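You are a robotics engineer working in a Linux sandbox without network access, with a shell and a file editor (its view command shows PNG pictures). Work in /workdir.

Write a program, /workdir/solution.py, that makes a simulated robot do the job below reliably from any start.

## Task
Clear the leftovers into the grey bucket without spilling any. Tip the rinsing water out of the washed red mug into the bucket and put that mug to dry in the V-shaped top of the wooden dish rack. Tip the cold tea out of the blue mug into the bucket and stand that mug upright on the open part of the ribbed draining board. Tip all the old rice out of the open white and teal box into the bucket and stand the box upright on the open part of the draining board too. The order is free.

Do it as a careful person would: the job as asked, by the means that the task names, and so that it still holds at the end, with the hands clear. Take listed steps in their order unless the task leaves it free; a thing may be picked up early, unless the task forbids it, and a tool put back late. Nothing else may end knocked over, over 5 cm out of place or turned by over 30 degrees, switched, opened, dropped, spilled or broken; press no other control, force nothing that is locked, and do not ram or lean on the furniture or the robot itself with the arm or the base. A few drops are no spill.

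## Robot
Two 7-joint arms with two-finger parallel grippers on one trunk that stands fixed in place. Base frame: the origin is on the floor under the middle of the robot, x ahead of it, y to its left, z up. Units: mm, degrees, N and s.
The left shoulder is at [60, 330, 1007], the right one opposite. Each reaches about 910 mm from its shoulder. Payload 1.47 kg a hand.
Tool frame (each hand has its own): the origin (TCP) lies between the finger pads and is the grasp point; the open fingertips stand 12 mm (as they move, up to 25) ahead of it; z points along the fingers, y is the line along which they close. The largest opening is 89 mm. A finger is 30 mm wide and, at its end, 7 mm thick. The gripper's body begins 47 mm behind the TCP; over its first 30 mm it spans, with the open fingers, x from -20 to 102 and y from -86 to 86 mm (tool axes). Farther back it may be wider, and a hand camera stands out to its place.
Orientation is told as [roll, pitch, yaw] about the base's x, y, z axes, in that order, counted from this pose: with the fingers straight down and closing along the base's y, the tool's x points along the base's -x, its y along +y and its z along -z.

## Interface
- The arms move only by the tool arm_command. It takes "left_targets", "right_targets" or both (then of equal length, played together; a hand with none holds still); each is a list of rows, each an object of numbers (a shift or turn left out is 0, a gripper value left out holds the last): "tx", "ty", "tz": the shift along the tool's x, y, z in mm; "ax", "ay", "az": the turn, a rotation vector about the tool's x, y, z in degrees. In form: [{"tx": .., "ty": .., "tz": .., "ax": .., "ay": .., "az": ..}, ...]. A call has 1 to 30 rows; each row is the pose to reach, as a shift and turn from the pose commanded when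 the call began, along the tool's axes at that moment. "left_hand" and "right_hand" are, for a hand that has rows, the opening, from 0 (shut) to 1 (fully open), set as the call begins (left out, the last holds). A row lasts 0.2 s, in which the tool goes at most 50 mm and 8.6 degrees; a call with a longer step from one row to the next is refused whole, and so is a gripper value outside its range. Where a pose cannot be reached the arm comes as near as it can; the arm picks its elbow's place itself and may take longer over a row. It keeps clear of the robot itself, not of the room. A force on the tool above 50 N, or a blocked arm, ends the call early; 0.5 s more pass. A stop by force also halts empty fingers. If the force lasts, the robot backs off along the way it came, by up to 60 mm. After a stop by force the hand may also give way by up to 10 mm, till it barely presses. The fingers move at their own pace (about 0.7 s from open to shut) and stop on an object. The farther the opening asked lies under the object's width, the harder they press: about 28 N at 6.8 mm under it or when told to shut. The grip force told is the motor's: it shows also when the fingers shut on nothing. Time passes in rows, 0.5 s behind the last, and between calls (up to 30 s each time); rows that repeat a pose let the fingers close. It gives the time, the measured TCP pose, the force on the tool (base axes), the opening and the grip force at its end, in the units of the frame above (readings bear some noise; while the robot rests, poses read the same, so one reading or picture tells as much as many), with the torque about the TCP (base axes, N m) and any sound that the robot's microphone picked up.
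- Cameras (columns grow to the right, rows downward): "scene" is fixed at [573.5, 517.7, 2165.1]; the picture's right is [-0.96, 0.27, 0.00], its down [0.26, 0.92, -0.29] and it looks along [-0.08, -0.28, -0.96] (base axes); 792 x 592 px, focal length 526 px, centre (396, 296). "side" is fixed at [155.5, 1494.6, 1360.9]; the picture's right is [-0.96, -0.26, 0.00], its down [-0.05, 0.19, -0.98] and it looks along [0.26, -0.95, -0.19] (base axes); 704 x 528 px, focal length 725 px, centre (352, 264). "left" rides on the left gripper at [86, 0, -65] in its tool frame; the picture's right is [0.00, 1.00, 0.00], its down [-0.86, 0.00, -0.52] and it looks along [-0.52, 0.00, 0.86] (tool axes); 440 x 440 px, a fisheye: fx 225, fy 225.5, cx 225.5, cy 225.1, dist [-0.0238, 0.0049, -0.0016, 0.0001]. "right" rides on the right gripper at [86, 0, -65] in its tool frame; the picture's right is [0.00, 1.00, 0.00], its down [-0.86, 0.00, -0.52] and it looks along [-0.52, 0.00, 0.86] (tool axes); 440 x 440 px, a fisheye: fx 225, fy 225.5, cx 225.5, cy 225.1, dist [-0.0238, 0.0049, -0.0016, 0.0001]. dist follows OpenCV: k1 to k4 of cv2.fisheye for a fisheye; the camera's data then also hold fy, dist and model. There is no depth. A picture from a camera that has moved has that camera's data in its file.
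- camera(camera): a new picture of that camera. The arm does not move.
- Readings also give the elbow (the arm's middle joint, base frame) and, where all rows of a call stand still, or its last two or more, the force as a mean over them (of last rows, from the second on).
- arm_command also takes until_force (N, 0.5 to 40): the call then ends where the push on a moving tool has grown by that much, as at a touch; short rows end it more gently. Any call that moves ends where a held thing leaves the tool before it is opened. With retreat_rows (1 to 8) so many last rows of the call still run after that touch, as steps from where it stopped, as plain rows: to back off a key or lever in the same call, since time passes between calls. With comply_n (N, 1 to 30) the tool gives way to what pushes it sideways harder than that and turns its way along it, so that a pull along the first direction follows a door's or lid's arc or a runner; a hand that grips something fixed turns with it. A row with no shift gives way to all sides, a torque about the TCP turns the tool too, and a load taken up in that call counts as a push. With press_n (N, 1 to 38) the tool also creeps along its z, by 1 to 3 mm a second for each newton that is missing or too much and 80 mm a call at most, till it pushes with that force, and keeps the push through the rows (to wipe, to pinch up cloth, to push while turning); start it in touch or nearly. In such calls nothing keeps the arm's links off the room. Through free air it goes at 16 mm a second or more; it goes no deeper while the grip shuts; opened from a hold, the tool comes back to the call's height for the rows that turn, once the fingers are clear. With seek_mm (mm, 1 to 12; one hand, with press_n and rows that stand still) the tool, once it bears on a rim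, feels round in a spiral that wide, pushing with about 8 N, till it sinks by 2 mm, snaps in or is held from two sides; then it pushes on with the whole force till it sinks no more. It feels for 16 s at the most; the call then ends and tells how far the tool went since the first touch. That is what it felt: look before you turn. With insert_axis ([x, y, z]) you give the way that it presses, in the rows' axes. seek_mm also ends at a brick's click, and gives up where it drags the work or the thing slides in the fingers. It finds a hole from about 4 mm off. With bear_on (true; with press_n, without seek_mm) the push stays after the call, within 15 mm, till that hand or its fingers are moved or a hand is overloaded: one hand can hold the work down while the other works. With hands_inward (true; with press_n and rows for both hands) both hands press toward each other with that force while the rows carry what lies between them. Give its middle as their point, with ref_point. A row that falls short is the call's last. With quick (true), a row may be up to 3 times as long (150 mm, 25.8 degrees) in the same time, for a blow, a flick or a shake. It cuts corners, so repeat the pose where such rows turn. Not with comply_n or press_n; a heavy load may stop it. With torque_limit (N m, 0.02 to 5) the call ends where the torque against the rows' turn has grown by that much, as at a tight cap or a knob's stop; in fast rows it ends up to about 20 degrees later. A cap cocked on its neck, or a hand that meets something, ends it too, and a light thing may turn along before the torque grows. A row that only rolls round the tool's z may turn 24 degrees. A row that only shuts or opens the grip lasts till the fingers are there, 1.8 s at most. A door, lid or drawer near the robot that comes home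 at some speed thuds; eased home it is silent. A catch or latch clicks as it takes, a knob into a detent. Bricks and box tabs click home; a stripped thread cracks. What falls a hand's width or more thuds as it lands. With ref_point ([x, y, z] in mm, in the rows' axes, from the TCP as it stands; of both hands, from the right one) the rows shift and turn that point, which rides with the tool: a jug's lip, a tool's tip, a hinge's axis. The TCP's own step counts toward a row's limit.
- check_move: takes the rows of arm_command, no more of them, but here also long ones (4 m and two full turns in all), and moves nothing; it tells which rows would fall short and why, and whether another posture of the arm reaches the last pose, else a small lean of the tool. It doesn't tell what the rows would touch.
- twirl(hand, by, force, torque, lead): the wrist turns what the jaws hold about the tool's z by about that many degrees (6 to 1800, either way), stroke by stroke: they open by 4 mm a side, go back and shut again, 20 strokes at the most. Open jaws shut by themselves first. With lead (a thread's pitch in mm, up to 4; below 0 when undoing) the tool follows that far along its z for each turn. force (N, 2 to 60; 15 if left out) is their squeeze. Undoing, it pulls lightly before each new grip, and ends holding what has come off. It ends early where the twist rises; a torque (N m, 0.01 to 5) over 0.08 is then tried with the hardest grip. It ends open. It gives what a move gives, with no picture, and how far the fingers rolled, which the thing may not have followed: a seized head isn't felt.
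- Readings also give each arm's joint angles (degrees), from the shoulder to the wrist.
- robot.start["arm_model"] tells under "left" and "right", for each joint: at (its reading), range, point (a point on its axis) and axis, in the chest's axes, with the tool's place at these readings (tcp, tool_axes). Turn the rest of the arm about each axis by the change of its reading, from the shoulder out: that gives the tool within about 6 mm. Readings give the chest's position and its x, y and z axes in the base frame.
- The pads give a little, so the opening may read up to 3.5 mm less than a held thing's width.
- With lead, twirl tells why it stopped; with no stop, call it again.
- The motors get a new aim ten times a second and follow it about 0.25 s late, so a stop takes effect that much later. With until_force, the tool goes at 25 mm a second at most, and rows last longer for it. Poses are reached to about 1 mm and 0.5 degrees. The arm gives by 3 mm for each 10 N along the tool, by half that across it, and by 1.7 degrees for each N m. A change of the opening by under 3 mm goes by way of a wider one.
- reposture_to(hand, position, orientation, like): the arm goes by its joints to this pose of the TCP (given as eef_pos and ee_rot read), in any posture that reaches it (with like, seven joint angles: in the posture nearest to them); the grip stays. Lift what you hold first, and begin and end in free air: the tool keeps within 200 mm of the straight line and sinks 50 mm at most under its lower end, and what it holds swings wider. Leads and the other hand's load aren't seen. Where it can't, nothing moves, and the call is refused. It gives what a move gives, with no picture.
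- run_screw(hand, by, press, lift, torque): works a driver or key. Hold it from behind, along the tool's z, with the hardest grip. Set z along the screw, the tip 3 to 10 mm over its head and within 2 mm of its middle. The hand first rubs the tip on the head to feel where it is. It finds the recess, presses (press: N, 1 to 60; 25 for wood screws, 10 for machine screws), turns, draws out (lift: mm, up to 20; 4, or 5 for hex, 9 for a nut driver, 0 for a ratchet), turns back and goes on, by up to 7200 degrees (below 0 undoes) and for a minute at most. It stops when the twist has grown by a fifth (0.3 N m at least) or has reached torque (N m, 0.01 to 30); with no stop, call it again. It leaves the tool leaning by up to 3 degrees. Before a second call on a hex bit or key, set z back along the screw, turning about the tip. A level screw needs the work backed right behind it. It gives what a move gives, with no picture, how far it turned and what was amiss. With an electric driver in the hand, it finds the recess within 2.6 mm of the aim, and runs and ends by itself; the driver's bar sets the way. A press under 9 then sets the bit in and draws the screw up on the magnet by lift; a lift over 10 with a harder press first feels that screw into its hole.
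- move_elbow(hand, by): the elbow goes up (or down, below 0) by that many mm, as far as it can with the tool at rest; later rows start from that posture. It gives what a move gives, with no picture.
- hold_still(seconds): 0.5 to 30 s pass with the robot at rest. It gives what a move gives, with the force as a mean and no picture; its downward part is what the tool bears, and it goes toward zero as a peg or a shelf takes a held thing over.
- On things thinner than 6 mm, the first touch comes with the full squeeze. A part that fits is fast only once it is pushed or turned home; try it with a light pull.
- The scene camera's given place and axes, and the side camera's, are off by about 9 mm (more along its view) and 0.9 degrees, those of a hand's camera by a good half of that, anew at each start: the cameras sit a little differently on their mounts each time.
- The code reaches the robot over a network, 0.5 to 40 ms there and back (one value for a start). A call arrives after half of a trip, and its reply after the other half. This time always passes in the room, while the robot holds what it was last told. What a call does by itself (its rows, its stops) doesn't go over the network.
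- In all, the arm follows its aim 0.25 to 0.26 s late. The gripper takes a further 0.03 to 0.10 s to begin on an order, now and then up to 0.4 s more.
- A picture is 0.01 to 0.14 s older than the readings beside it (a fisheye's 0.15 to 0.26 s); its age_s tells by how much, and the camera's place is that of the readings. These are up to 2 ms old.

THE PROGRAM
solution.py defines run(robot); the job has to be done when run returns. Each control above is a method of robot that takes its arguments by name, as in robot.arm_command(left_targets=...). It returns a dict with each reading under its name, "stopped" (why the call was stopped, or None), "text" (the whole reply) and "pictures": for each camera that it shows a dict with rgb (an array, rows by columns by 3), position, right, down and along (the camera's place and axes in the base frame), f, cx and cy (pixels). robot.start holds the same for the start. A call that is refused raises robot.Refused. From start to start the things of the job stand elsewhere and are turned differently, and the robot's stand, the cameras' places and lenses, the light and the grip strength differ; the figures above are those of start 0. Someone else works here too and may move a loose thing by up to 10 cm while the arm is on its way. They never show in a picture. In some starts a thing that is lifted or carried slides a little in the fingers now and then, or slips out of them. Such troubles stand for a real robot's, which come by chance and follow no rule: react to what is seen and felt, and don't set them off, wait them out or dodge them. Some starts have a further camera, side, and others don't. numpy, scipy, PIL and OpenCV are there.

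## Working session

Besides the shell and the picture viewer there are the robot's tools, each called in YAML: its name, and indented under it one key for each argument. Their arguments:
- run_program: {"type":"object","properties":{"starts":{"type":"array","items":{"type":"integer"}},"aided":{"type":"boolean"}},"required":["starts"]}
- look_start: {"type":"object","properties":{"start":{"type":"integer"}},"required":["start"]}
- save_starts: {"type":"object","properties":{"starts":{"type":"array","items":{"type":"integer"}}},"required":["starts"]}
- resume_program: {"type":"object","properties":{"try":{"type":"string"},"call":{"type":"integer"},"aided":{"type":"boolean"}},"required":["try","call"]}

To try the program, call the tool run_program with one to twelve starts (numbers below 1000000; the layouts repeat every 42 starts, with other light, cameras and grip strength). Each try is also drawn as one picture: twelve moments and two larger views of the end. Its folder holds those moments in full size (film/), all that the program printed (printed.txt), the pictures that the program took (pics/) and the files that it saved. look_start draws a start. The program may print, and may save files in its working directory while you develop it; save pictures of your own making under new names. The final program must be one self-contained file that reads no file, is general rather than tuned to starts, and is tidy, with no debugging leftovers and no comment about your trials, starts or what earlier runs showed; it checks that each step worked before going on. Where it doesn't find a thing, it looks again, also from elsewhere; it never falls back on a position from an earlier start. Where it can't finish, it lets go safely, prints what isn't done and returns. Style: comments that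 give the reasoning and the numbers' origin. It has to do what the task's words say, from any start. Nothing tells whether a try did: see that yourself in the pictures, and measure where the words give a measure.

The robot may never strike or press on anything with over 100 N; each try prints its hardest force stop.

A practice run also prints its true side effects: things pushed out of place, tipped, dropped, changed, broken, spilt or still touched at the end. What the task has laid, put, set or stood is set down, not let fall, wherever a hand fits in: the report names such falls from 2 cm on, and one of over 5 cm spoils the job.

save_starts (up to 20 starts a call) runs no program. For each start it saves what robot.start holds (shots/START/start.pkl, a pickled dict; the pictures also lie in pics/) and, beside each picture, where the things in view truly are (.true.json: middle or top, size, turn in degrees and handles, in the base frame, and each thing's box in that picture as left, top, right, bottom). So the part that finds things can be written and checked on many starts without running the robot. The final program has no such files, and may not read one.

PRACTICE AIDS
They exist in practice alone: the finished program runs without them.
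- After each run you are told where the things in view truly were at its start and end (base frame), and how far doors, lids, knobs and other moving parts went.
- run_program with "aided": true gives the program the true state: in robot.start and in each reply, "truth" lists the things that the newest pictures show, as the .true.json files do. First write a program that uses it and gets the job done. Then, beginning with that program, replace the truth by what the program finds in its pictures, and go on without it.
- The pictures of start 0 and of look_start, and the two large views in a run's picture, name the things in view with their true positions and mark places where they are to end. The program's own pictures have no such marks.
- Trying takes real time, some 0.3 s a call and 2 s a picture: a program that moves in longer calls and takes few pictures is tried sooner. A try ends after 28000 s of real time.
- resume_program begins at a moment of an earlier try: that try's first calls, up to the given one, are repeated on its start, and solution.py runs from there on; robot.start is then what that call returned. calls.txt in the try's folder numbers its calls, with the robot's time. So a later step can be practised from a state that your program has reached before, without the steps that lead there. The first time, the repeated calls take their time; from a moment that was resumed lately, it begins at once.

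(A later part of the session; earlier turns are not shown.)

```bash
cd /workdir && cat src/e_act.py src/f_job.py
```

```text
# --------------------------------------------------------------------------------------
# Driving an arm
# --------------------------------------------------------------------------------------

FINGERS_DOWN = np.diag([-1.0, 1.0, -1.0])     # the pose from which readings count their angles
FULL_OPENING, PINCH_OPENING = 89.0, 32.0


class Stopped(Exception):
    """A move ended before its last row."""


class Hand:
    """One arm with its gripper and camera. Both hands share the latest readings."""

    def __init__(self, robot, side, readings):
        self.robot, self.side, self.readings = robot, side, readings
        self.arm = Arm(robot.start, side)
        self.camera_shift = np.zeros(3)
        self.trail = []       # the waypoints that it has gone through since it last hopped

    def read(self, name):
        return np.array(self.readings[f"{self.side}_{name}"], float)

    @property
    def q(self):
        return self.read("joint angles")

    @property
    def tcp(self):
        return self.read("eef_pos")

    @property
    def axes(self):
        return Rotation.from_euler("xyz", self.read("ee_rot"), degrees=True).as_matrix() @ FINGERS_DOWN

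    @property
    def pose(self):
        """The measured pose, with its angles counted on from those of the last waypoint."""
        last, axes = self.trail[-1], self.axes
        lean = np.degrees(np.arccos(np.clip(-axes[2, 2], -1, 1)))
        heading = np.degrees(np.arctan2(axes[1, 2], axes[0, 2]))
        if lean < 5:
            heading, lean = last[3], last[4]
        rest = tool_axes(np.r_[0, 0, 0, heading, lean, 0]).T @ axes
        angles = np.array([heading, lean, np.degrees(np.arctan2(rest[1, 0], rest[0, 0]))])
        return np.r_[self.tcp, last[3:] + wrap(angles - last[3:])]

    def call(self, control, **arguments):
        reply = getattr(self.robot, control)(**arguments)
        self.readings.update(reply)
        return reply["stopped"]

    def rows(self, poses, **options):
        """Plays the poses, one to a row. They are counted from the measured pose, so the
        arm's sag does not add up from call to call."""
        tcp, axes = self.tcp, self.axes
        shifts = (poses[:, :3] - tcp) @ axes
        turns = Rotation.from_matrix(axes.T @ tool_axes(poses)).as_rotvec(degrees=True)
        options[f"{self.side}_targets"] = [dict(zip(("tx", "ty", "tz", "ax", "ay", "az"), row.tolist()))
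                                           for row in np.hstack([shifts, turns])]
        return self.call("arm_command", **options)

    def follow(self, waypoints, speed=170.0, rate=32.0, **options):
        """Goes through the waypoints, easing in and out of every leg so that nothing slops.
        speed (mm/s) and rate (degrees/s) are the peaks, 1.5 times the means."""
        for end in waypoints:
            start = self.trail[-1]
            if np.allclose(start, end):
                continue
            seconds = 1.5 * max(np.linalg.norm(end[:3] - start[:3]) / speed, leg_turn(start, end) / rate)
            parts = int(seconds // 5.4) + 1
            t = np.linspace(0, 1, int(seconds / parts / 0.2) + 3)[1:]
            for part in range(parts):
                share = (part + np.r_[t * t * (3 - 2 * t), 1]) / parts
                why = self.rows(start + share[:30, None] * (end - start), **options)
                if why or np.linalg.norm(self.tcp - start[:3] - share[-1] * (end - start)[:3]) > 12:
                    self.trail.append(self.pose)
                    raise Stopped(why or "the arm has left its path")
            self.trail.append(end)

    def hop(self, goal):
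        """Goes to a posture along the straight line in joint space, in stages so short that
        the arm has no other way to take. Gives False as soon as it leaves that line."""
        start, self.trail = self.q, []
        stages = int(np.abs((goal - start) * (1, 1, 1, 1, 0.7, 0.7, 0.35)).max() // 20) + 1
        for share in np.arange(1, stages + 1) / stages:
            q = start + share * (goal - start)
            tcp, tool = self.arm.forward(q[None])[:2]
            angles = Rotation.from_matrix(tool[0] @ FINGERS_DOWN).as_euler("xyz", degrees=True)
            why = self.call("reposture_to", hand=self.side, position=tcp[0].tolist(),
                            orientation=angles.tolist(), like=q.tolist())
            if why:
                raise Stopped(why)
            if self.off(q) > 45:
                NOTE("off", self.off(q), self.q, q)
                return False
        return True

    def off(self, posture):
        """How far any part of the arm is from where it would be in that posture."""
        here, there = self.arm.balls(np.array([self.q, posture]))[0]
        return np.linalg.norm(here - there, axis=1).max()

    def grip(self, opening):
        """Five rows give the fingers time for their whole stroke."""
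        self.call("arm_command", **{f"{self.side}_targets": [{}] * 5,
                                    f"{self.side}_hand": min(opening / FULL_OPENING, 1.0)})

    def touch_down(self, pose, doubt=30.0):
        """Lowers the load till it stands. It may have slid in the fingers, so the search
        begins well over the planned height; 3 N are well above the noise of the force."""
        self.follow([raised(pose, doubt)], speed=100)
        for _ in range(int(doubt // 30) + 1):
            why = self.rows(np.array([raised(self.trail[-1], -1.5 * row) for row in range(1, 23)]), until_force=3.0)
            self.trail.append(np.r_[self.tcp, pose[3:]])
            if why:
                return
        raise Stopped("there is nothing to set it on")

    def look(self, of="room"):
        """A picture is up to 0.26 s old, so the arm rests first."""
        self.call("hold_still", seconds=0.6)
        picture = self.robot.camera(camera=self.side)["pictures"][self.side]
        axes = self.axes @ CAMERA_AXES
        return View(picture, self.tcp + self.axes @ CAMERA_PLACE + axes @ self.camera_shift, axes, of)


# --------------------------------------------------------------------------------------
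# The job
# --------------------------------------------------------------------------------------

# Postures in which the hands stay 300 mm over the worktop and between them see all of it.
# They rest close to their shoulders, out of each other's way.
REST = {"left": np.array([-35, -55, 0, 119, 0, 101, 0.0]), "right": np.array([10, -55, 0, 119, 0, 101, 0.0])}
SURVEY = [("left", (-45, -41, 0, 110, 0, 77, 0)), ("right", (38, -28, 0, 102, 0, 80, 0)),
          ("right", (22, -13, 0, 89, 0, 86, 0)), ("right", (8, -49, 0, 125, 0, 56, 0)), ("right", REST["right"]),
          ("left", (25, -41, 0, 110, 0, 84, 0)), ("left", (-10, -28, 0, 102, 0, 74, 0)), ("left", REST["left"])]
MOST_TRIES = 9        # for each thing; a regrasp, or finding it moved, takes one


class Job:
    def __init__(self, robot):
        readings = dict(robot.start)
        self.robot, self.rng = robot, np.random.default_rng(0)
        self.hands = {side: Hand(robot, side, readings) for side in ("left", "right")}
        self.room = Room([Thing("red mug", "right", "red", is_mug=True, to_rack=True),
                          Thing("blue mug", "left", "blue", is_mug=True),
                          Thing("rice box", "left", "teal", is_mug=False)])

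    def other(self, hand):
        return self.hands["left" if hand.side == "right" else "right"]

    def planner(self, hand, least_margin=0.0):
        other = self.other(hand)
        centres, radii = other.arm.balls(other.q[None])[:2]
        return Planner(hand.arm, self.room, (centres[0], radii), least_margin, self.rng)

    def travel(self, hand, posture):
        """Tells whether the hand got there. The elbow may end higher than it was asked to."""
        route = [posture] if hand.off(posture) < 20 else self.planner(hand).route(hand.q, posture)
        if route is None:
            return False
        return all(hand.hop(via) for via in route) or np.linalg.norm(hand.tcp - hand.arm.forward(posture[None])[0]) < 8

    def go(self, hand, posture):
        """Takes the empty hand to a posture. Where the arm strays, the rest of the way is planned
        anew; where that does not help, it goes by one of the high postures of the survey."""
        for detour in [None] * 3 + [np.array(q, float) for side, q in SURVEY if side == hand.side]:
            try:
                if detour is not None:
                    self.travel(hand, detour)
                if self.travel(hand, posture):
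                    return
            except self.robot.Refused:
                continue
        raise Stopped("the arm has no free way")

    def rest(self, hand):
        if np.abs(hand.q - REST[hand.side]).max() > 10:
            self.go(hand, REST[hand.side])

    def survey(self):
        """Finds the sink, the bucket and the rack, which all planning needs, and then the
        things. If one of the three is missed, the round is made again a little aside."""
        room, views = self.room, {"left": [], "right": []}
        for aside in (0, 8, -8):
            for side, posture in SURVEY:
                self.hands[side].hop(np.add(posture, (aside, 0, 0, 0, 0, aside / 2, 0)))
                views[side].append(self.hands[side].look())
            for side, hand in self.hands.items():
                change = camera_shift([view.picture for view in views[side]]) - hand.camera_shift
                hand.camera_shift += change
                for view in views[side]:
                    view.eye = view.eye + view.axes @ change
            every = views["left"] + views["right"]
            room.sink = find_sink(every)
            if room.sink:
                room.bucket = find_bucket(every, room.sink.outward(BASIN_MIDDLE), 110)
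                room.rack = find_rack(views["right"], room.sink.outward(RACK_MIDDLE), 130)
            if room.sink and room.bucket and room.rack:
                for thing in room.things:
                    thing.place = find_thing(thing, views[thing.hand], room.sink.outward([*thing.home[0], 0]), 250)
                return True
        return False

    def seek(self, hand, target, find):
        """Looks at the target from one place after another, till find gives something. A hand
        that has just been at work there has it in sight already."""
        views = []
        for count in range(3):
            if count or not hand.trail or np.linalg.norm(hand.tcp - target) > 2 * STANDOFF:
                posture = self.planner(hand, 0.3).viewpoint(target, hand.q, [view.eye for view in views])
                if posture is None:
                    break
                self.go(hand, posture)
            views.append(hand.look())
            found = find(views)
            if found:
                return found
        return None

    def locate(self, thing, near=None):
        """Looks for a thing where it should be, and then on all the surfaces it may be on."""
        homes = [self.room.sink.outward([*middle, 0]) for middle in (thing.home[0], BOARD_MIDDLE)]
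        place = None
        for spot, half in ([] if near is None else [(near, 130)]) + [(home, 220) for home in homes[:2 - thing.to_rack]]:
            place = place or self.seek(self.hands[thing.hand], np.r_[spot[:2], COUNTER_Z + thing.height],
                                       lambda views: find_thing(thing, views, spot, half))
        thing.place = place

    def plan(self, things):
        """The first of the things that can be done in one hold, else one that can be set down
        for a better hold. Narrow plans are taken only if there are no others."""
        for least_margin in (0.12, 0.0):
            for way in (Planner.direct, Planner.regrasp, Planner.clear):
                for thing in things:
                    if way is Planner.clear and least_margin and thing.tries > 1:
                        continue
                    hand = self.hands[thing.hand]
                    plan = way(self.planner(hand, least_margin), thing, hand.q)
                    if plan:
                        return thing, plan
        return things[0], None

    def holds(self, thing, plan):
        """By the squeeze and the opening; the pads give by up to 3.5 mm."""
        hand = self.hands[thing.hand]
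        least, most = (1.2, 14) if pinches(plan.hold) else (thing.width - 9, thing.width + 5)
        return hand.read("grip_force") > 5 and least < hand.read("grip_width") < most

    def here(self, hand, plan):
        return Candidates(hand.q[None], hand.trail[-1][None], plan.hold[None])

    def take(self, thing, plan):
        """Takes the thing if it is still where it was seen; someone may have moved it."""
        hand, planned = self.hands[thing.hand], thing.place
        hand.trail = []
        self.go(hand, plan.posture)
        hand.trail = [plan.stages["take"][0]]
        seen = find_thing(thing, [hand.look()], planned.point, 130)
        if seen is None or seen.apart(planned) > 12 or abs(wrap(seen.yaw - planned.yaw)) > (12 if thing.is_mug else 5):
            print(f"The {thing.name} is not where it was.")
            thing.place, hand.trail = seen or planned, []
            self.locate(thing, thing.place.point)
            return False
        if hand.off(plan.posture) > 30 and not self.replan(thing, plan, tuple(plan.stages)):
            return False
        thing.place = seen
        if thing.is_mug:
            # A mug is round, so the hand need not follow a small turn.
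            plan.hold[4] += wrap(seen.yaw - planned.yaw)
            seen = Place(seen.x, seen.y, planned.yaw)
        for stage in list(plan.stages)[:2]:
            plan.stages[stage] = carried_along(plan.stages[stage], planned, seen)
        standoff, grasp = plan.stages.pop("take")
        if pinches(plan.hold):
            hand.grip(PINCH_OPENING)
        hand.follow([standoff], speed=60)
        hand.follow([grasp], speed=40, until_force=6.0)
        hand.grip(0)
        if not self.holds(thing, plan):
            raise Stopped("the fingers have not closed on it")
        hand.trail = [grasp]
        return True

    def replan(self, thing, plan, stages):
        """New waypoints for these stages, from where the hand is. Tells whether there are any."""
        hand = self.hands[thing.hand]
        new = self.planner(hand).choose(thing, self.here(hand, plan), stages)
        NOTE("replan", stages, new and new.merit)
        if new:
            plan.stages = new.stages
        return new is not None

    def plan_retreat(self, thing, plan, stage):
        """The hold no longer allows the rest, so the thing is to be set down for a new one,
        by choice where it came from. A tilted thing is first righted over the bucket."""
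        thing.better_places = np.vstack([(thing.place.x, thing.place.y, thing.place.yaw, -1.0),
                                         self.planner(self.hands[thing.hand]).open_places(thing)])
        firsts = [("right",)] if stage in ("tip", "to_rack") else [(), ("lift",)]
        if not any(self.replan(thing, plan, (*first, "shift", "stand")) for first in firsts):
            raise Stopped("there is no way on in this hold")

    def check_hold(self, thing, plan):
        """Sees how the thing sits in the fingers now. Gives whether it has slid by more than
        the measure's error (4 mm, 4 degrees), and a view of what it leaves free."""
        hand = self.hands[thing.hand]
        if not self.holds(thing, plan):
            raise Stopped("it has slipped out")
        if pinches(plan.hold):
            return False, None
        view = hand.look("load")
        hold = measure_hold(thing, view, hand.tcp, hand.axes, plan.hold)
        slid = hold is not None and np.abs(hold - plan.hold).max() > 6
        if slid:
            print(f"The {thing.name} has slid in the fingers.")
            plan.hold = hold
        return slid, view.without(in_hand(thing.points * (1.1, 1.1, 1), plan.hold[None])[0] @ hand.axes.T + hand.tcp)

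    def tilt(self, thing, plan):
        foot, top = in_hand(np.array([0 * Z, Z]), plan.hold[None])[0] @ self.hands[thing.hand].axes.T
        return np.degrees(np.arccos(np.clip((top - foot)[2], -1, 1)))

    def carry(self, thing, plan):
        """Plays the stages and looks after each. Where the thing has slid, or the bucket or the
        rack below has been moved, that stage and the rest are planned anew."""
        hand, room = self.hands[thing.hand], self.room
        for _ in range(20):
            stages = tuple(plan.stages)
            stage, path = stages[0], plan.stages.pop(stages[0])
            if stage in ("stand", "lay"):
                return self.set_down(thing, plan, path[1], in_rack=stage == "lay")
            hand.follow(path[1:], speed=100 if stage in ("lift", "hoist") else 170, rate=20 if stage == "tip" else 32)
            NOTE("stage", stage)
            if stage == "tip":
                # Time for the last drops or grains to leave.
                hand.call("hold_still", seconds=3.0)
            changed, view = self.check_hold(thing, plan)
            if stage == "tip":
                # The planned tilt has 12 degrees to spare.
                thing.emptied = self.tilt(thing, plan) > thing.tilt - 12
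                stages = stages[1:] if thing.emptied else stages
                changed = changed or not thing.emptied
            if stage == "to_bucket" and (bucket := track_bucket(view, room.bucket)):
                room.bucket, changed = bucket, True
            if stage == "to_rack" and (rack := track_rack(view, room.rack)):
                room.rack, changed = rack, True
            too_high = stage in ("lift", "hoist") and plan.hold[3] > thing.highest_hold
            if too_high or changed and not self.replan(thing, plan, stages):
                self.plan_retreat(thing, plan, stage)
        raise Stopped("it keeps sliding")

    def set_down(self, thing, plan, pose, doubt=30.0, in_rack=False):
        """Sets the thing down, lets go and draws the hand back along its fingers."""
        hand = self.hands[thing.hand]
        hand.touch_down(pose, doubt)
        NOTE("down", hand.tcp - pose[:3])
        if in_rack:
            # In the V the fingers open only as far as they must, and clear of the slats.
            thing.place = None
            hand.follow([raised(hand.trail[-1], 3)])
            hand.grip(thing.width + 6)
        else:
            foot = pose[:3] + level(pose[3]) * plan.hold[2]
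            thing.place = Place(foot[0], foot[1], pose[3] + plan.hold[4])
            hand.grip(PINCH_OPENING if pinches(plan.hold) else FULL_OPENING)
        hand.follow([backed_off(hand.trail[-1], STANDOFF)], speed=70)
        hand.grip(FULL_OPENING)

    def put_back(self, thing, plan):
        """The thing goes back the way it came, which is known to be free. If even that is
        barred, it is set down on whatever is under it."""
        hand = self.hands[thing.hand]
        foot, heading = thing.place.point, hand.trail[0][3]
        try:
            hand.follow(hand.trail[-2:0:-1])
        except Stopped:
            heading = hand.trail[-1][3]
            foot = np.r_[hand.tcp[:2], COUNTER_Z] + level(heading) * plan.hold[2]
        down = holding_pose(foot, [heading], plan.hold[None])[0]
        self.set_down(thing, plan, down, doubt=max(hand.tcp[2] - down[2], 0))

    def withdraw(self, thing, plan):
        """Opens the fingers and draws them back, as far as there is room."""
        hand = self.hands[thing.hand]
        hand.grip(PINCH_OPENING if pinches(plan.hold) else FULL_OPENING)
        ways, (distance,) = self.here(hand, plan).branch(mesh([STANDOFF, 60, 30]))
        ways = self.planner(hand, -0.3).advance(ways, backed_off(ways.pose, distance[:, None]),
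                                                skip=(thing.name, "rack"), low=True)
        hand.follow(ways.pose[:1], speed=70)
        hand.grip(FULL_OPENING)

    def recover(self, thing, plan):
        """After a stop the hand is got free, and the thing is sought where it was last."""
        hand = self.hands[thing.hand]
        if hand.trail and self.holds(thing, plan):
            with contextlib.suppress(Stopped):
                self.put_back(thing, plan)
                return self.locate(thing, thing.place.point)
        last = hand.tcp if hand.trail else thing.place.point
        if hand.trail:
            self.withdraw(thing, plan)
        self.locate(thing, last)

    def inspect(self, thing):
        """Sees whether the thing is where it is to end."""
        hand, room = self.hands[thing.hand], self.room
        if thing.to_rack and thing.place is None:
            seat = room.rack.outward([-60, *SEAT])
            thing.done = thing.emptied and bool(self.seek(hand, seat, lambda views: lies_in_rack(thing, views, room.rack)))
            return
        self.locate(thing, thing.place.point)
        thing.done = False
        if thing.place and thing.emptied and not thing.to_rack:
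            foot = room.sink.inward(thing.place.outward(thing.points[thing.points[:, 2] == 0]))
            thing.done = bool((np.abs(foot[:, :2] - BOARD_MIDDLE) < BOARD_HALF + 6).all())

    def attempt(self, things):
        hand = self.hands[things[0].hand]
        self.rest(self.other(hand))
        for thing in things:
            if thing.place is None:
                thing.tries += 1
                self.locate(thing)
        things = [thing for thing in things if thing.place]
        if not things:
            return
        thing, plan = self.plan(things)
        thing.tries += 1
        if plan is None:
            print(f"No way to take the {thing.name} was found.")
            thing.tries += 2
            return self.locate(thing, thing.place.point)
        NOTE("plan", thing.name, plan.hold, plan.merit, list(plan.stages))
        try:
            if self.take(thing, plan):
                self.carry(thing, plan)
            else:
                return
        except (Stopped, self.robot.Refused) as why:
            print(f"Stopped with the {thing.name}: {why}")
            return self.recover(thing, plan)
        self.inspect(thing)

    def work(self):
        """The red mug goes first, as it stands on the board that the others need."""
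        for side in ("right", "left"):
            while things := [thing for thing in self.room.things
                             if thing.hand == side and not thing.done and thing.tries < MOST_TRIES]:
                try:
                    self.attempt(things)
                except (Stopped, self.robot.Refused) as why:
                    print(f"Stopped: {why}")
                    things[0].tries += 1
            self.rest(self.hands[side])


def run(robot):
    job = Job(robot)
    try:
        if job.survey():
            job.work()
        else:
            print("The sink, the bucket or the rack was not found.")
    except (Stopped, robot.Refused) as why:
        print(f"Stopped: {why}")
    for thing in job.room.things:
        print(f"The {thing.name} is " + ("emptied and in its place." if thing.done else
                                         "emptied but not in its place." if thing.emptied else "not emptied."))
```

```bash
cd /workdir && cat devrun.py lg.py mkviews.py held.py t1.py both.sh; cat dev.py; ls runs runs/015*
```

```text
import pickle,traceback
np.set_printoptions(precision=1,suppress=True,linewidth=220)
import builtins
_f=[]
def dprint(*a):
    if not _f: _f.append(open('dev.txt','w'))
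    builtins.print(*a,file=_f[0],flush=True)
def print(*a): dprint(*a); builtins.print(*a)
class Logged:
    def __init__(s,robot): s._r=robot; s.start=robot.start; s.Refused=robot.Refused; s.log=[('start',None,robot.start)]; s.T={}; s.rd=dict(robot.start); s.see(robot.start)
    def see(s,o):
        used=[]
        for t in sorted(o.get('truth',[]),key=lambda t:min([np.linalg.norm(np.array(t.get('centre',[0,0,0]))-v[0]) for v in s.T.values()] or [0])):
            n=t['name']; c=np.array(t.get('centre',t.get('top',[0,0,0])))
            if n=='mug':
                n='red' if c[1]<100 and 'red' not in s.T else 'blue' if c[1]>100 and 'blue' not in s.T else min([k for k in ('red','blue') if k in s.T and k not in used] or ['red'],key=lambda k:np.linalg.norm(s.T[k][0]-c)); used.append(n)
            elif n not in('fragrant rice box','bucket','dish rack') or (n=='dish rack' and 'top' not in t): continue
            if n in s.T:
                c0,y0,t0=s.T[n]; held=any(s.rd[h+'_grip_force']>5 and np.linalg.norm(np.array(s.rd[h+'_eef_pos'])-c)<130 for h in('left','right'))
                if not held and (np.linalg.norm(c-c0)>3 or abs(wrap(t.get('yaw',0)-y0))>4): dprint('  [moved]',len(s.log)-1,n,c0,y0,t0,'->',c,t.get('yaw'),t.get('tilt'),'L',s.rd['left_eef_pos'],'R',s.rd['right_eef_pos'])
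            s.T[n]=(c,t.get('yaw',0),t.get('tilt'))
    def __getattr__(s,n):
        def f(**k):
            try: o=getattr(s._r,n)(**k)
            except s._r.Refused as e: print('REFUSED',n,e); raise
            s.log.append((n,k,o)); s.rd.update(o); s.see(o)
            if o.get('stopped') and 'as much as was asked' not in o['stopped']: dprint('  [stopped]',len(s.log)-1,n,o['stopped'])
            for l in o.get('text','').split('\n'):
                if 'sound' in l.lower() or 'heard' in l.lower() or 'microphone' in l.lower(): dprint('  [sound]',len(s.log)-1,l)
            return o
        return f
_run=run
def run(robot):
    global NOTE
    robot=Logged(robot)
    def NOTE(*a):
        dprint(len(robot.log)-1,f"t{robot.rd['time_s']:.0f}",*[f'({x.x:.1f},{x.y:.1f},{x.yaw:.1f})' if isinstance(x,Place) else f'{x:.2f}' if isinstance(x,(float,np.floating)) else x for x in a],*([robot.rd['left_grip_width'],robot.rd['right_grip_width']] if a[0] in('stage','down') else []))
    try: _run(robot)
    except Exception: print(traceback.format_exc())
    finally: pickle.dump(robot.log,open('log.pkl','wb'))
import sys,re
run,a,b=sys.argv[1],int(sys.argv[2]),int(sys.argv[3]); on=a==0
for l in open(f'runs/{run}/dev.txt'):
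    m=re.match(r'\s*(?:\[\w+\] )?(\d+) ',l)
    if m: on=a<=int(m[1])<=b
    if on and not re.search(r' (shift \[|track )',l):
        l=re.sub(r"', '",",",l); l=re.sub(r' +',' ',l).replace('. ',' ').replace('.]',']').replace('[ ','[').replace("'",""); l=re.sub(r' L \[.*','',l)
        print(l.rstrip()[:150])
from dev import *
import sys
# cache of all hand views of full runs: (run, call, side, picture, eye, axes, readings)
for run in sorted(glob.glob('runs/01*')):
    run=run[5:]
    if os.path.exists(f'v/{run}.pkl'): continue
    V=run_views(run)
    pickle.dump([(c,v.side,v.picture,v.eye,v.axes,{k:x for k,x in v.rd.items() if k not in('pictures','text','arm_model')}) for c,v in V.items()],open(f'v/{run}.pkl','wb'))
from dev import *
import sys
# per hold: centre in tool frame, then changes: call, shift in the world's (down, level) and pivot about the finger axis
for run in sys.argv[1:]:
    log=pickle.load(open(f'runs/{run}/log.pkl','rb')); rd={}; last=None; out=''
    for i,(t,k,o) in enumerate(log):
        rd.update(o)
        hs=[h for h in ('left','right') if rd[h+'_grip_force']>5]
        if not hs:
            if '|' in out: print(run[4:],out)
            out=''; last=None; continue
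        h=hs[0]; tcp,ax=tool(rd,h); T=[x for x in o.get('truth',[]) if x['name'] in('mug','fragrant rice box') and np.linalg.norm(np.array(x['centre'])-tcp)<170]
        if not T or t=='camera': continue
        x=min(T,key=lambda x:np.linalg.norm(np.array(x['centre'])-tcp)); c=(np.array(x['centre'])-tcp)@ax
        if last is None: out=f"{h[0]} {x['name'][-3:]} c{i} {c.round().astype(int)} w{rd[h+'_grip_width']:.0f} f{rd[h+'_grip_force']:.0f}"; last=c; up=Z@ax; dt0=0
        else:
            pt=np.degrees(np.arccos(np.clip((ax@up)[2],-1,1))); dt=x['tilt']-pt
            if np.linalg.norm(c-last)>3.5: out+=f" |c{i} {(ax@(c-last)).round().astype(int)} t{x['tilt']}/{pt:.0f} w{rd[h+'_grip_width']:.0f}"; last=c
import sys,time
from truth import *
np.set_printoptions(precision=0,suppress=True,linewidth=200)
PARK={"left":np.array([[-35,-55,0,119,0,101,0.]]),"right":np.array([[10,-55,0,119,0,101,0.]])}
def placed(p,stage):
    d=p.stages[stage][1]; f=d[:3]+level(d[3])*p.hold[2]; return Place(f[0],f[1],d[3]+p.hold[4])
for s in map(int,sys.argv[1:]):
    st,room=load(s); arms={h:Arm(st,h) for h in PARK}
    out=f'{s:2d} K{room.sink.point[:2]}'; t0=time.time()
    PL={}
    for h,o in (('left','right'),('right','left')):
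        c,r,tcp,_=arms[o].balls(PARK[o]); PL[h]=Planner(arms[h],room,(c[0],r),0.12,np.random.default_rng(0))
    red,box,blue=room.things
    for step in range(7):
        todo=[red] if not red.done else [t for t in (blue,box) if not t.done]
        if not todo: break
        p=None
        for how in ('direct','regrasp','clear'):
            for t in todo:
                if p is None:
                    p=getattr(PL[t.hand],how)(t,PARK[t.hand][0]); who=t
        if p is None:
            out+=f' | FAIL {todo[0].name}'; todo[0].done=True; todo[0].place=None; continue
        t=who
        if 'shift' in p.stages:
            t.place=placed(p,'stand'); out+=f' | re-{t.name[:3]} {p.merit:.2f} l{p.hold[0]:.0f} r{p.hold[1]:.0f}'
        else:
            t.done=True; t.place=None if t.to_rack else placed(p,'stand'); out+=f' | {t.name[:3]} {p.merit:.2f} l{p.hold[0]:.0f} t{p.hold[4]:.0f}'

    print(out,f'{time.time()-t0:.0f}s',flush=True)
export OMP_NUM_THREADS=1 OPENBLAS_NUM_THREADS=1
python3 $1 $(seq 0 15) > o1.txt 2>&1 &
python3 $1 $(seq 16 31) > o2.txt 2>&1; wait; cat o1.txt o2.txt
import pickle,glob,numpy as np,cv2
from truth import *
from mont import mont
np.set_printoptions(precision=1,suppress=True,linewidth=200)
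def shots(run):
    """[(side, picture, readings)] of hand pictures in a run"""
    log=pickle.load(open(f'/workdir/runs/{run}/log.pkl','rb')); rd={}; out=[]
    for i,(t,k,o) in enumerate(log):
        rd.update(o)
        for h in ('left','right'):
            if h in o.get('pictures',{}): out.append((h,o['pictures'][h],dict(rd,call=i)))
    return out
def tool(rd,h): return np.array(rd[h+'_eef_pos'],float),Rotation.from_euler('xyz',rd[h+'_ee_rot'],degrees=True).as_matrix()@FINGERS_DOWN
def cam_axes(p): return np.array([p[k] for k in ('right','down','along')],float).T
def views_of(run,base='tcp',ncal=None):
    S=shots(run); sh={}
    for h in ('left','right'):
        P=[p for k,p,rd in S if k==h and rd[h+'_grip_width']>87]
        sh[h]=camera_shift(P[:ncal])
    V=[]
    for h,p,rd in S:
        tcp,ax=tool(rd,h); A=cam_axes(p)
        v=View(p,(tcp+ax@CAMERA_PLACE if base=='tcp' else np.array(p['position']))+A@sh[h],A); v.side=h; v.rd=rd; V.append(v)
    return V,sh
def big(v,k=2): return cv2.resize(cv2.cvtColor(np.asarray(v.picture['rgb']),cv2.COLOR_RGB2BGR),None,fx=k,fy=k,interpolation=cv2.INTER_CUBIC)
def px(v,P,k=1):
    c=v.project(np.asarray(P,float)); return (np.stack([c.real,c.imag],-1)+0.5)*k-0.5
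def line(im,v,P,col=(0,255,0),k=2,n=12):
    P=np.asarray(P,float); Q=np.concatenate([np.linspace(a,b,n) for a,b in zip(P[:-1],P[1:])])
    cv2.polylines(im,[np.round(px(v,Q,k)*16).astype(np.int32)],False,col,1,cv2.LINE_AA,4)
def dots(im,v,P,col=(0,255,0),k=2,r=1):
    for u in px(v,P,k): cv2.circle(im,tuple(np.round(u*16).astype(int).tolist()),r*16,col,-1,cv2.LINE_AA,4)
def crop(im,v,P,k,half):
    u=px(v,P,k); return cv2.getRectSubPix(im,(2*half,2*half),(float(u[0]),float(u[1])))
def show(v,shape,axes,origin,k=2,im=None):
    im=big(v,k) if im is None else im
    for p in shape:
        P=p.points@axes.T+origin
        if p.normals is not None: P=P[((v.eye-P)*(p.normals@axes.T)).sum(1)>0]
        if len(P): dots(im,v,P,(0,255,0) if not p.colour else (0,255,255) if p.sign>0 else (255,0,255),k)
    return im
RUNS=[r[5:] for r in sorted(glob.glob('runs/009*'))]
def start_of(run): return int(run.split('start')[1])
import os
def all_views(extra=True):
    """[(start, room, [(picture, eye, axes, side)])], cached"""
    if not os.path.exists('v/views.pkl'):
        D=[]
        for run in RUNS:
            V,sh=views_of(run); D.append((start_of(run),[(v.picture,v.eye,v.axes,v.side) for v in V]))
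        pickle.dump(D,open('v/views.pkl','wb'))
    for s,L in pickle.load(open('v/views.pkl','rb')):
        V=[]
        for p,e,a,h in L: v=View(p,e,a); v.side=h; V.append(v)
        yield s,load(s)[1],V
def run_views(run):
    """{call: view} of a full run, calibrated from its survey"""
    S=shots(run)[2:]; sh={h:camera_shift([p for k,p,rd in S[:8] if k==h]) for h in ('left','right')}; V={}
    for h,p,rd in S:
        tcp,ax=tool(rd,h); A=ax@CAMERA_AXES; v=View(p,tcp+ax@CAMERA_PLACE+A@sh[h],A); v.side=h; v.rd=rd; V[rd['call']]=v
    return V
def cmap(v):
    m=colour_maps(np.asarray(v.picture['rgb'])); C=np.array([(0,0,255),(255,0,0),(200,255,0),(0,140,200),(200,200,200),(60,0,60)])
    return np.clip(m@C,0,255).astype(np.uint8)
def cached(run,want=None):
    """{call: view} from the cache made by mkviews.py; want(call,side,eye,axes,rd) filters"""
    V={}
    for c,h,p,e,a,rd in pickle.load(open(f'/workdir/v/{run}.pkl','rb')):
        if want is None or want(c,h,e,a,rd): v=View(p,e,a); v.side=h; v.rd=rd; v.run=run; v.call=c; V[c]=v
    return V
FULL=[r[2:-4] for r in sorted(glob.glob('v/01*.pkl'))]
def sheet(ims,n,f='v/a.png'):
    ims=list(ims)
    while len(ims)%n: ims.append(ims[0]*0)
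    cv2.imwrite(f,np.vstack([np.hstack(ims[i:i+n]) for i in range(0,len(ims),n)]))
def label(im,s,y=16): cv2.putText(im,s,(3,y),0,.5,(0,0,0),3,cv2.LINE_AA); cv2.putText(im,s,(3,y),0,.5,(255,255,255),1,cv2.LINE_AA); return im
from scipy.optimize import least_squares
def tri(obs,x0):
    """obs: [(view, pixel x, pixel y)] in native pixels"""
    def f(x): return np.concatenate([px(v,np.array(x))-(a,b) for v,a,b in obs])
    r=least_squares(f,np.array(x0,float),diff_step=1e-3); return r.x,r.fun
def rays(v,step=2):
    r,c=np.mgrid[0:440:step,0:440:step]; p=v.picture; u=np.stack([(c-p['cx'])/p['f'],(r-p['cy'])/p['fy']],-1).reshape(-1,1,2)
    td=np.linalg.norm(u,axis=-1)[:,0]; th=td.copy(); k=p['dist']
    for _ in range(6): th=td/(1+k[0]*th**2+k[1]*th**4+k[2]*th**6+k[3]*th**8)
    d=np.column_stack([u[:,0]/np.maximum(td,1e-9)[:,None]*np.sin(th)[:,None],np.cos(th)])
    return d@v.axes.T,r.shape
def march(v,f,k=2):
    d,sh=rays(v); t=np.full(len(d),40.)
    for _ in range(60): t=np.minimum(t+np.maximum(f(v.eye+t[:,None]*d),0),2000)
    t=cv2.resize(t.reshape(sh).astype(np.float32),None,fx=2*k,fy=2*k,interpolation=cv2.INTER_NEAREST)
    e=(cv2.dilate(t,np.ones((2,2)))-cv2.erode(t,np.ones((2,2))))>t*0.06
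    im=big(v,k); im[e]=(0,255,0); return im
runs:
003_start10
004_start10
005_start19
006_start19
007_start19
008_start19
009_start0
009_start11
009_start12
009_start17
009_start28
009_start5
009_start7
009_start8
010_start1
010_start2
010_start3
011_start0
011_start10
011_start11
011_start12
011_start4
011_start5
011_start6
011_start7
011_start8
011_start9
012_start0
013_start0
013_start5
014_start0
014_start5
015_start11
015_start13
015_start14
015_start7

runs/015_start11:
calls.txt
dev.txt
film
film.png
log.pkl
pics
printed.txt
solution.py

runs/015_start13:
calls.txt
dev.txt
film
film.png
log.pkl
pics
printed.txt
solution.py

runs/015_start14:
calls.txt
dev.txt
film
film.png
log.pkl
pics
printed.txt
solution.py

runs/015_start7:
calls.txt
dev.txt
film
film.png
log.pkl
pics
printed.txt
solution.py
```

```bash
cd /workdir && python3 lg.py 015_start14 0 2000 | head -150; python3 held.py 015_start14 015_start11 015_start7 011_start0 011_start5 011_start11 011_start7
```

```text
38 t38 sink (306.2,408.4,-0.1) 0.81
38 t38 bucket (586.8,143.1,0.0) 0.44
38 t38 rack (620.5,-462.8,-1.5) 0.57
38 t38 find red mug (488.0,-126.9,-12.0) 0.46 4.45 2.89
38 t38 find blue mug (313.2,507.2,-109.5) 0.44 2.19 2.16
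38 t38 find rice box (441.5,507.6,89.3) 0.54
38 t38 plan red mug [0 0 0 73 180] -0.56 [take,hoist,shift,stand]
43 t74 find red mug (487.6,-128.2,-7.5) 0.36 0.63 0.20
47 t85 stage hoist 88.9 77.0
49 t86 hold [-11 -0 -6.8 85.1 184.5] 0.36
The red mug has slid in the fingers.
49 t86 replan (hoist,shift,stand) -0.08
50 t89 stage hoist 88.9 77.0
52 t90 hold [-31.2 -0 -50.5 104.9 184.5] 0.40
The red mug has slid in the fingers.
52 t90 replan (shift,stand) 1.00
53 t95 stage shift 88.9 77.0
55 t96 hold [-41.7 -0 -70.2 102.4 184.5] 0.49
The red mug has slid in the fingers.
55 t96 replan (shift,stand) 1.44
56 t100 stage shift 88.9 77.0
58 t101 hold [-41.2 -0 -67 102.1 184.5] 0.49
61 t112 down [1 1 -23.1] 88.9 77.0
 [moved] 62 red [448 -118 972] -11.0 37 -> [480 -122 952] -12.0 1
66 t120 find red mug (467.1,-119.4,97.5) 0.36 1.07 0.00
73 t128 find red mug (464.4,-117.7,-12.0) 0.45 2.55 0.71
73 t128 plan red mug [46 0 7 76 190] -0.13 [take,lift,to_bucket,tip,to_rack,lay]
83 t143 find red mug (461.8,-117.7,-12.0) 0.38 1.00 0.87
87 t155 stage lift 88.9 79.4
89 t156 hold [47 0 7.8 74.3 190 ] 0.47
90 t162 stage to_bucket 88.9 79.4
92 t163 hold [45.5 0 7.4 75.4 190 ] 0.53
92 t163 replan (to_bucket,tip,to_rack,lay) -0.11
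93 t169 stage to_bucket 88.9 79.4
95 t170 hold [46.3 0 6.5 74.9 190 ] 0.50
99 t186 stage tip 88.9 79.4
102 t191 hold [46.7 0 8 77.1 190 ] 0.56
104 t201 stage to_rack 88.9 76.9
106 t202 hold [-14 -0 12.8 85.6 190 ] 0.36
The red mug has slid in the fingers.
106 t202 replan (to_rack,lay) None
106 t202 replan (right,shift,stand) None
Stopped with the red mug: there is no way on in this hold
119 t255 down [0.8 -0.7 4.3] 88.9 76.9
 [moved] 120 red [484 -127 957] -22.0 6 -> [487 -127 952] -22.0 1
124 t262 find red mug (471.0,-119.9,106.5) 0.35 0.82 0.00
124 t262 plan red mug [0 0 0 73 180] 0.55 [take,hoist,shift,stand]
127 t294 find red mug (470.7,-119.9,-24.0) 0.37 0.64 0.20
131 t305 stage hoist 88.9 78.8
133 t306 hold [-10.5 -0 -6.7 84 168 ] 0.37
The red mug has slid in the fingers.
133 t306 replan (hoist,shift,stand) 0.94
134 t309 stage hoist 88.9 78.8
136 t310 hold [-28.2 -0 -43.8 103.1 168 ] 0.39
The red mug has slid in the fingers.
136 t310 replan (shift,stand) 1.19
137 t315 stage shift 88.9 78.8
139 t316 hold [-41.2 -0 -70.2 101.6 168 ] 0.50
The red mug has slid in the fingers.
139 t316 replan (shift,stand) 1.36
140 t319 stage shift 88.9 78.8
142 t320 hold [-41.4 -0 -70.1 101.4 168 ] 0.50
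145 t331 down [0.2 0.3 -26.4] 88.9 78.8
 [moved] 146 red [430 -114 972] -25.0 42 -> [471 -123 952] -23.0 1
150 t339 find red mug (459.0,-116.4,102.0) 0.38 1.07 0.00
154 t343 find red mug (454.9,-115.1,-22.5) 0.43 1.94 0.87
154 t343 plan red mug [36 0 0 73 0] 0.46 [take,hoist,shift,stand]
159 t378 find red mug (454.5,-115.6,-22.5) 0.30 0.57 0.57
163 t388 stage hoist 88.9 77.2
165 t389 hold [35 0 -0.4 73.6 0 ] 0.54
167 t393 stage shift 88.9 77.2
169 t394 hold [35 0 -0.4 73.8 0 ] 0.55
171 t402 down [-0.3 -1.3 0.9] 88.9 77.2
176 t409 find red mug (516.9,-167.6,-30.0) 0.30 0.58 0.58
176 t409 plan red mug [36 0 0 73 0] 0.36 [take,hoist,shift,stand]
179 t422 find red mug (517.3,-167.2,-30.0) 0.30 0.54 0.54
183 t432 stage hoist 88.9 77.9
185 t433 hold [34.7 0 -0.8 73.2 0 ] 0.54
187 t437 stage shift 88.9 77.9
189 t438 hold [34.6 0 -0.8 72.9 0 ] 0.55
191 t446 down [0.9 -0.2 -0.5] 88.9 77.9
196 t453 find red mug (547.2,-136.8,-30.0) 0.30 0.55 0.55
196 t453 plan red mug [36 0 0 73 0] 0.60 [take,hoist,shift,stand]
199 t478 find red mug (547.2,-136.8,-30.0) 0.31 0.54 0.54
202 t488 stage hoist 88.9 77.2
204 t489 hold [34.7 0 0.9 73.6 0 ] 0.56
205 t492 stage shift 88.9 77.2
207 t494 hold [34.7 0 0.9 73.6 0 ] 0.55
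209 t501 down [1.8 0.5 0.5] 88.9 77.2
214 t508 find red mug (520.0,-167.4,-45.0) 0.32 0.54 0.54
214 t508 plan red mug [36 0 0 73 0] 0.39 [take,hoist,shift,stand]
217 t521 find red mug (520.1,-167.4,-45.0) 0.32 0.56 0.56
221 t532 stage hoist 88.9 77.5
223 t533 hold [34.3 0 0.2 73.2 0 ] 0.55
225 t536 stage shift 88.9 77.5
227 t538 hold [34.5 0 0.2 73.3 0 ] 0.56
229 t545 down [-0.1 -0.2 -0.1] 88.9 77.5
234 t553 find red mug (547.1,-137.5,-45.0) 0.31 0.56 0.56
234 t553 plan red mug [36 0 0 73 0] 0.61 [take,hoist,shift,stand]
237 t574 find red mug (547.6,-137.5,-45.0) 0.31 0.54 0.54
241 t585 stage hoist 88.9 77.3
243 t586 hold [35 0 0.2 75 0 ] 0.55
245 t590 stage shift 88.9 77.3
247 t591 hold [35 0 0 74.5 0 ] 0.55
249 t598 down [0.7 0.7 1.8] 88.9 77.3
254 t605 find red mug (517.8,-166.7,-45.0) 0.31 0.54 0.54
254 t605 plan red mug [36 0 0 73 0] 0.39 [take,hoist,shift,stand]
257 t621 find red mug (518.2,-166.7,-45.0) 0.31 0.57 0.57
261 t632 stage hoist 88.9 77.0
263 t633 hold [34.5 0 0.5 74.3 0 ] 0.55
265 t637 stage shift 88.9 77.0
267 t638 hold [34.5 0 0.6 74.2 0 ] 0.55
269 t645 down [0.3 0.6 1 ] 88.9 77.0
274 t653 find red mug (488.8,-137.0,-45.0) 0.32 0.54 0.54
277 t658 plan blue mug [46 0 4 76 160] -0.25 [take,lift,to_bucket,tip,right,to_board,stand]
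282 t667 find blue mug (311.2,506.4,-106.5) 0.35 0.92 0.92
286 t679 stage lift 78.3 88.8
288 t680 hold [45.7 0 4.4 77.3 163 ] 0.60
289 t686 stage to_bucket 78.0 88.8
291 t688 hold [45.5 0 4.2 77.8 163 ] 0.62
295 t704 stage tip 78.0 88.8
298 t709 hold [46.4 0 6 80.8 163 ] 0.55
302 t721 stage right 78.0 88.8
304 t722 hold [46 0 5.3 79.8 163 ] 0.57
305 t729 stage to_board 77.7 88.8
307 t731 hold [44 0 6.5 84.3 163 ] 0.55
The blue mug has slid in the fingers.
307 t731 replan (to_board,stand) 0.17
308 t736 stage to_board 77.7 88.8
310 t737 hold [44 0 6.5 84.5 163 ] 0.58
312 t746 down [-0.2 -0.4 -0 ] 77.7 88.8
317 t754 find blue mug (629.5,-182.9,112.5) 0.28 1.02 1.00
317 t754 plan rice box [40 0 36 138 0] 0.46 [take,hoist,shift,stand]
323 t790 find rice box (442.0,508.3,88.8) 0.45
327 t802 stage hoist 47.2 88.8
329 t804 hold [40 0 32.9 139.3 0 ] 0.50
331 t808 stage shift 47.2 88.8
333 t810 hold [38.8 0 32.8 140.3 0 ] 0.53
335 t817 down [0.3 -0.1 1.4] 47.2 88.8
340 t825 find rice box (407.0,532.4,104.5) 0.48
340 t825 plan rice box [20 0 36 138 0] 0.33 [take,hoist,shift,stand]
343 t852 find rice box (407.0,532.4,104.3) 0.49
347 t864 stage hoist 47.4 88.8
349 t865 hold [19.5 0 32.8 138.7 0 ] 0.50
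352 t875 stage shift 47.4 88.8
354 t876 hold [19.2 0 33 138.8 0 ] 0.49
356 t884 down [1.1 -0.1 0.1] 47.4 88.8
361 t892 find rice box (437.6,562.6,164.8) 0.47
361 t892 plan rice box [20 0 36 138 0] 0.49 [take,hoist,shift,stand]
362 t924 off 159.04 [20.7 -54.5 -32.7 112.8 -19.6 76.4 -36.2] [51.7 -71.8 -30.8 109.9 -46.3 92.9 -15.3]
start14 r mug c46 [-17   0  26] w78 f20 |c60 [-1  0 -4] t36/41 w77
start14 r mug c86 [-28   3  12] w79 f19 |c103 [ 5  0 -5] t94/101 w79 |c104 [ -7  -4 -35] t32/90 w77 |c108 [ 0 -2 -4] t72/118 w77 |c114 [ 5 -3 -6] t54/1 w77
start14 l mug c285 [-31  -5  11] w79 f20 |c293 [2 3 0] t58/59 w78 |c305 [ 1 -2 -4] t3/1 w78
start14 l box c412 [13  0 54] w47 f20 |c421 [-1  0 -5] t2/0 w47
start14 l box c432 [16 -1 54] w47 f20 |c437 [ 1  1 -6] t2/0 w47
start14 l box c454 [24  0 52] w47 f20 |c462 [ 0  1 -5] t14/18 w47 |c468 [-1  1 -4] t0/6 w47
start14 l box c500 [-8  0 51] w47 f20 |c504 [ 0  0 -4] t1/0 w47
start11 r mug c68 [-27  -4  11] w79 f27 |c82 [ 0  5 -9] t95/104 w78 |c83 [ 0  1 -5] t73/90 w78 |c91 [-1 -3 -3] t14/1 w77
start11 r mug c108 [-27   0  17] w77 f27 |c109 [ -7   2 -38] t2/0 w78 |c112 [ -1  -2 -92] t1/0 w0
start11 l mug c255 [-29   0  10] w77 f28 |c259 [ 0  0 -4] t1/0 w77 |c262 [ 2  3 -5] t28/28 w78 |c263 [ 3  1 -2] t58/59 w78
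start11 l box c323 [-28   0  49] w46 f27 |c327 [ 0  0 -7] t1/0 w46
start7 l box c287 [-28   0  50] w47 f27 |c291 [ 0 -1 -6] t1/0 w46 |c305 [ 0 -4 -1] t75/75 w46
start0 r mug c40 [32 11 10] w79 f28 |c42 [ 2  2 -3] t1/0 w78
start0 l box c193 [-35   0  49] w47 f27 |c194 [ 0  0 -6] t1/0 w47 |c195 [ 0 -1 -7] t1/0 w47
start5 r mug c43 [  0 -54  28] w8 f28 |c46 [ 1 -1 -6] t2/1 w7
start5 r mug c67 [31 -1  9] w77 f28 |c73 [ 2  4 -2] t58/58 w77
start5 l mug c105 [-7 -8 33] w78 f28 |c107 [-1 -1 -7] t1/0 w78 |c119 [  0   0 -10] t0/0 w78
start5 l box c140 [-36   1  49] w47 f28 |c142 [-1  0 -8] t1/0 w47 |c152 [ 1  3 -2] t39/39 w47
start11 r mug c61 [-29   0  10] w78 f28 |c71 [1 3 1] t100/101 w78
start11 l box c145 [-38   0  43] w46 f26 |c146 [-11  -4 -45] t0/0 w41 |c147 [-38  37   9] t39/2 w41
start7 r mug c64 [-29  -2  13] w79 f27 |c72 [ 12   6 -20] t88/118 w79 |c78 [-1  0 -4] t54/91 w79
start7 l mug c99 [-31   0  10] w78 f28 |c113 [ 2 -1 -7] t4/0 w78
start7 l box c132 [-35   1  50] w46 f27 |c139 [-2 -2  1] t117/116 w46 |c144 [ 3 -7 -1] t39/39 w46Exception ignored on flushing sys.stdout:
BrokenPipeError: [Errno 32] Broken pipe
```

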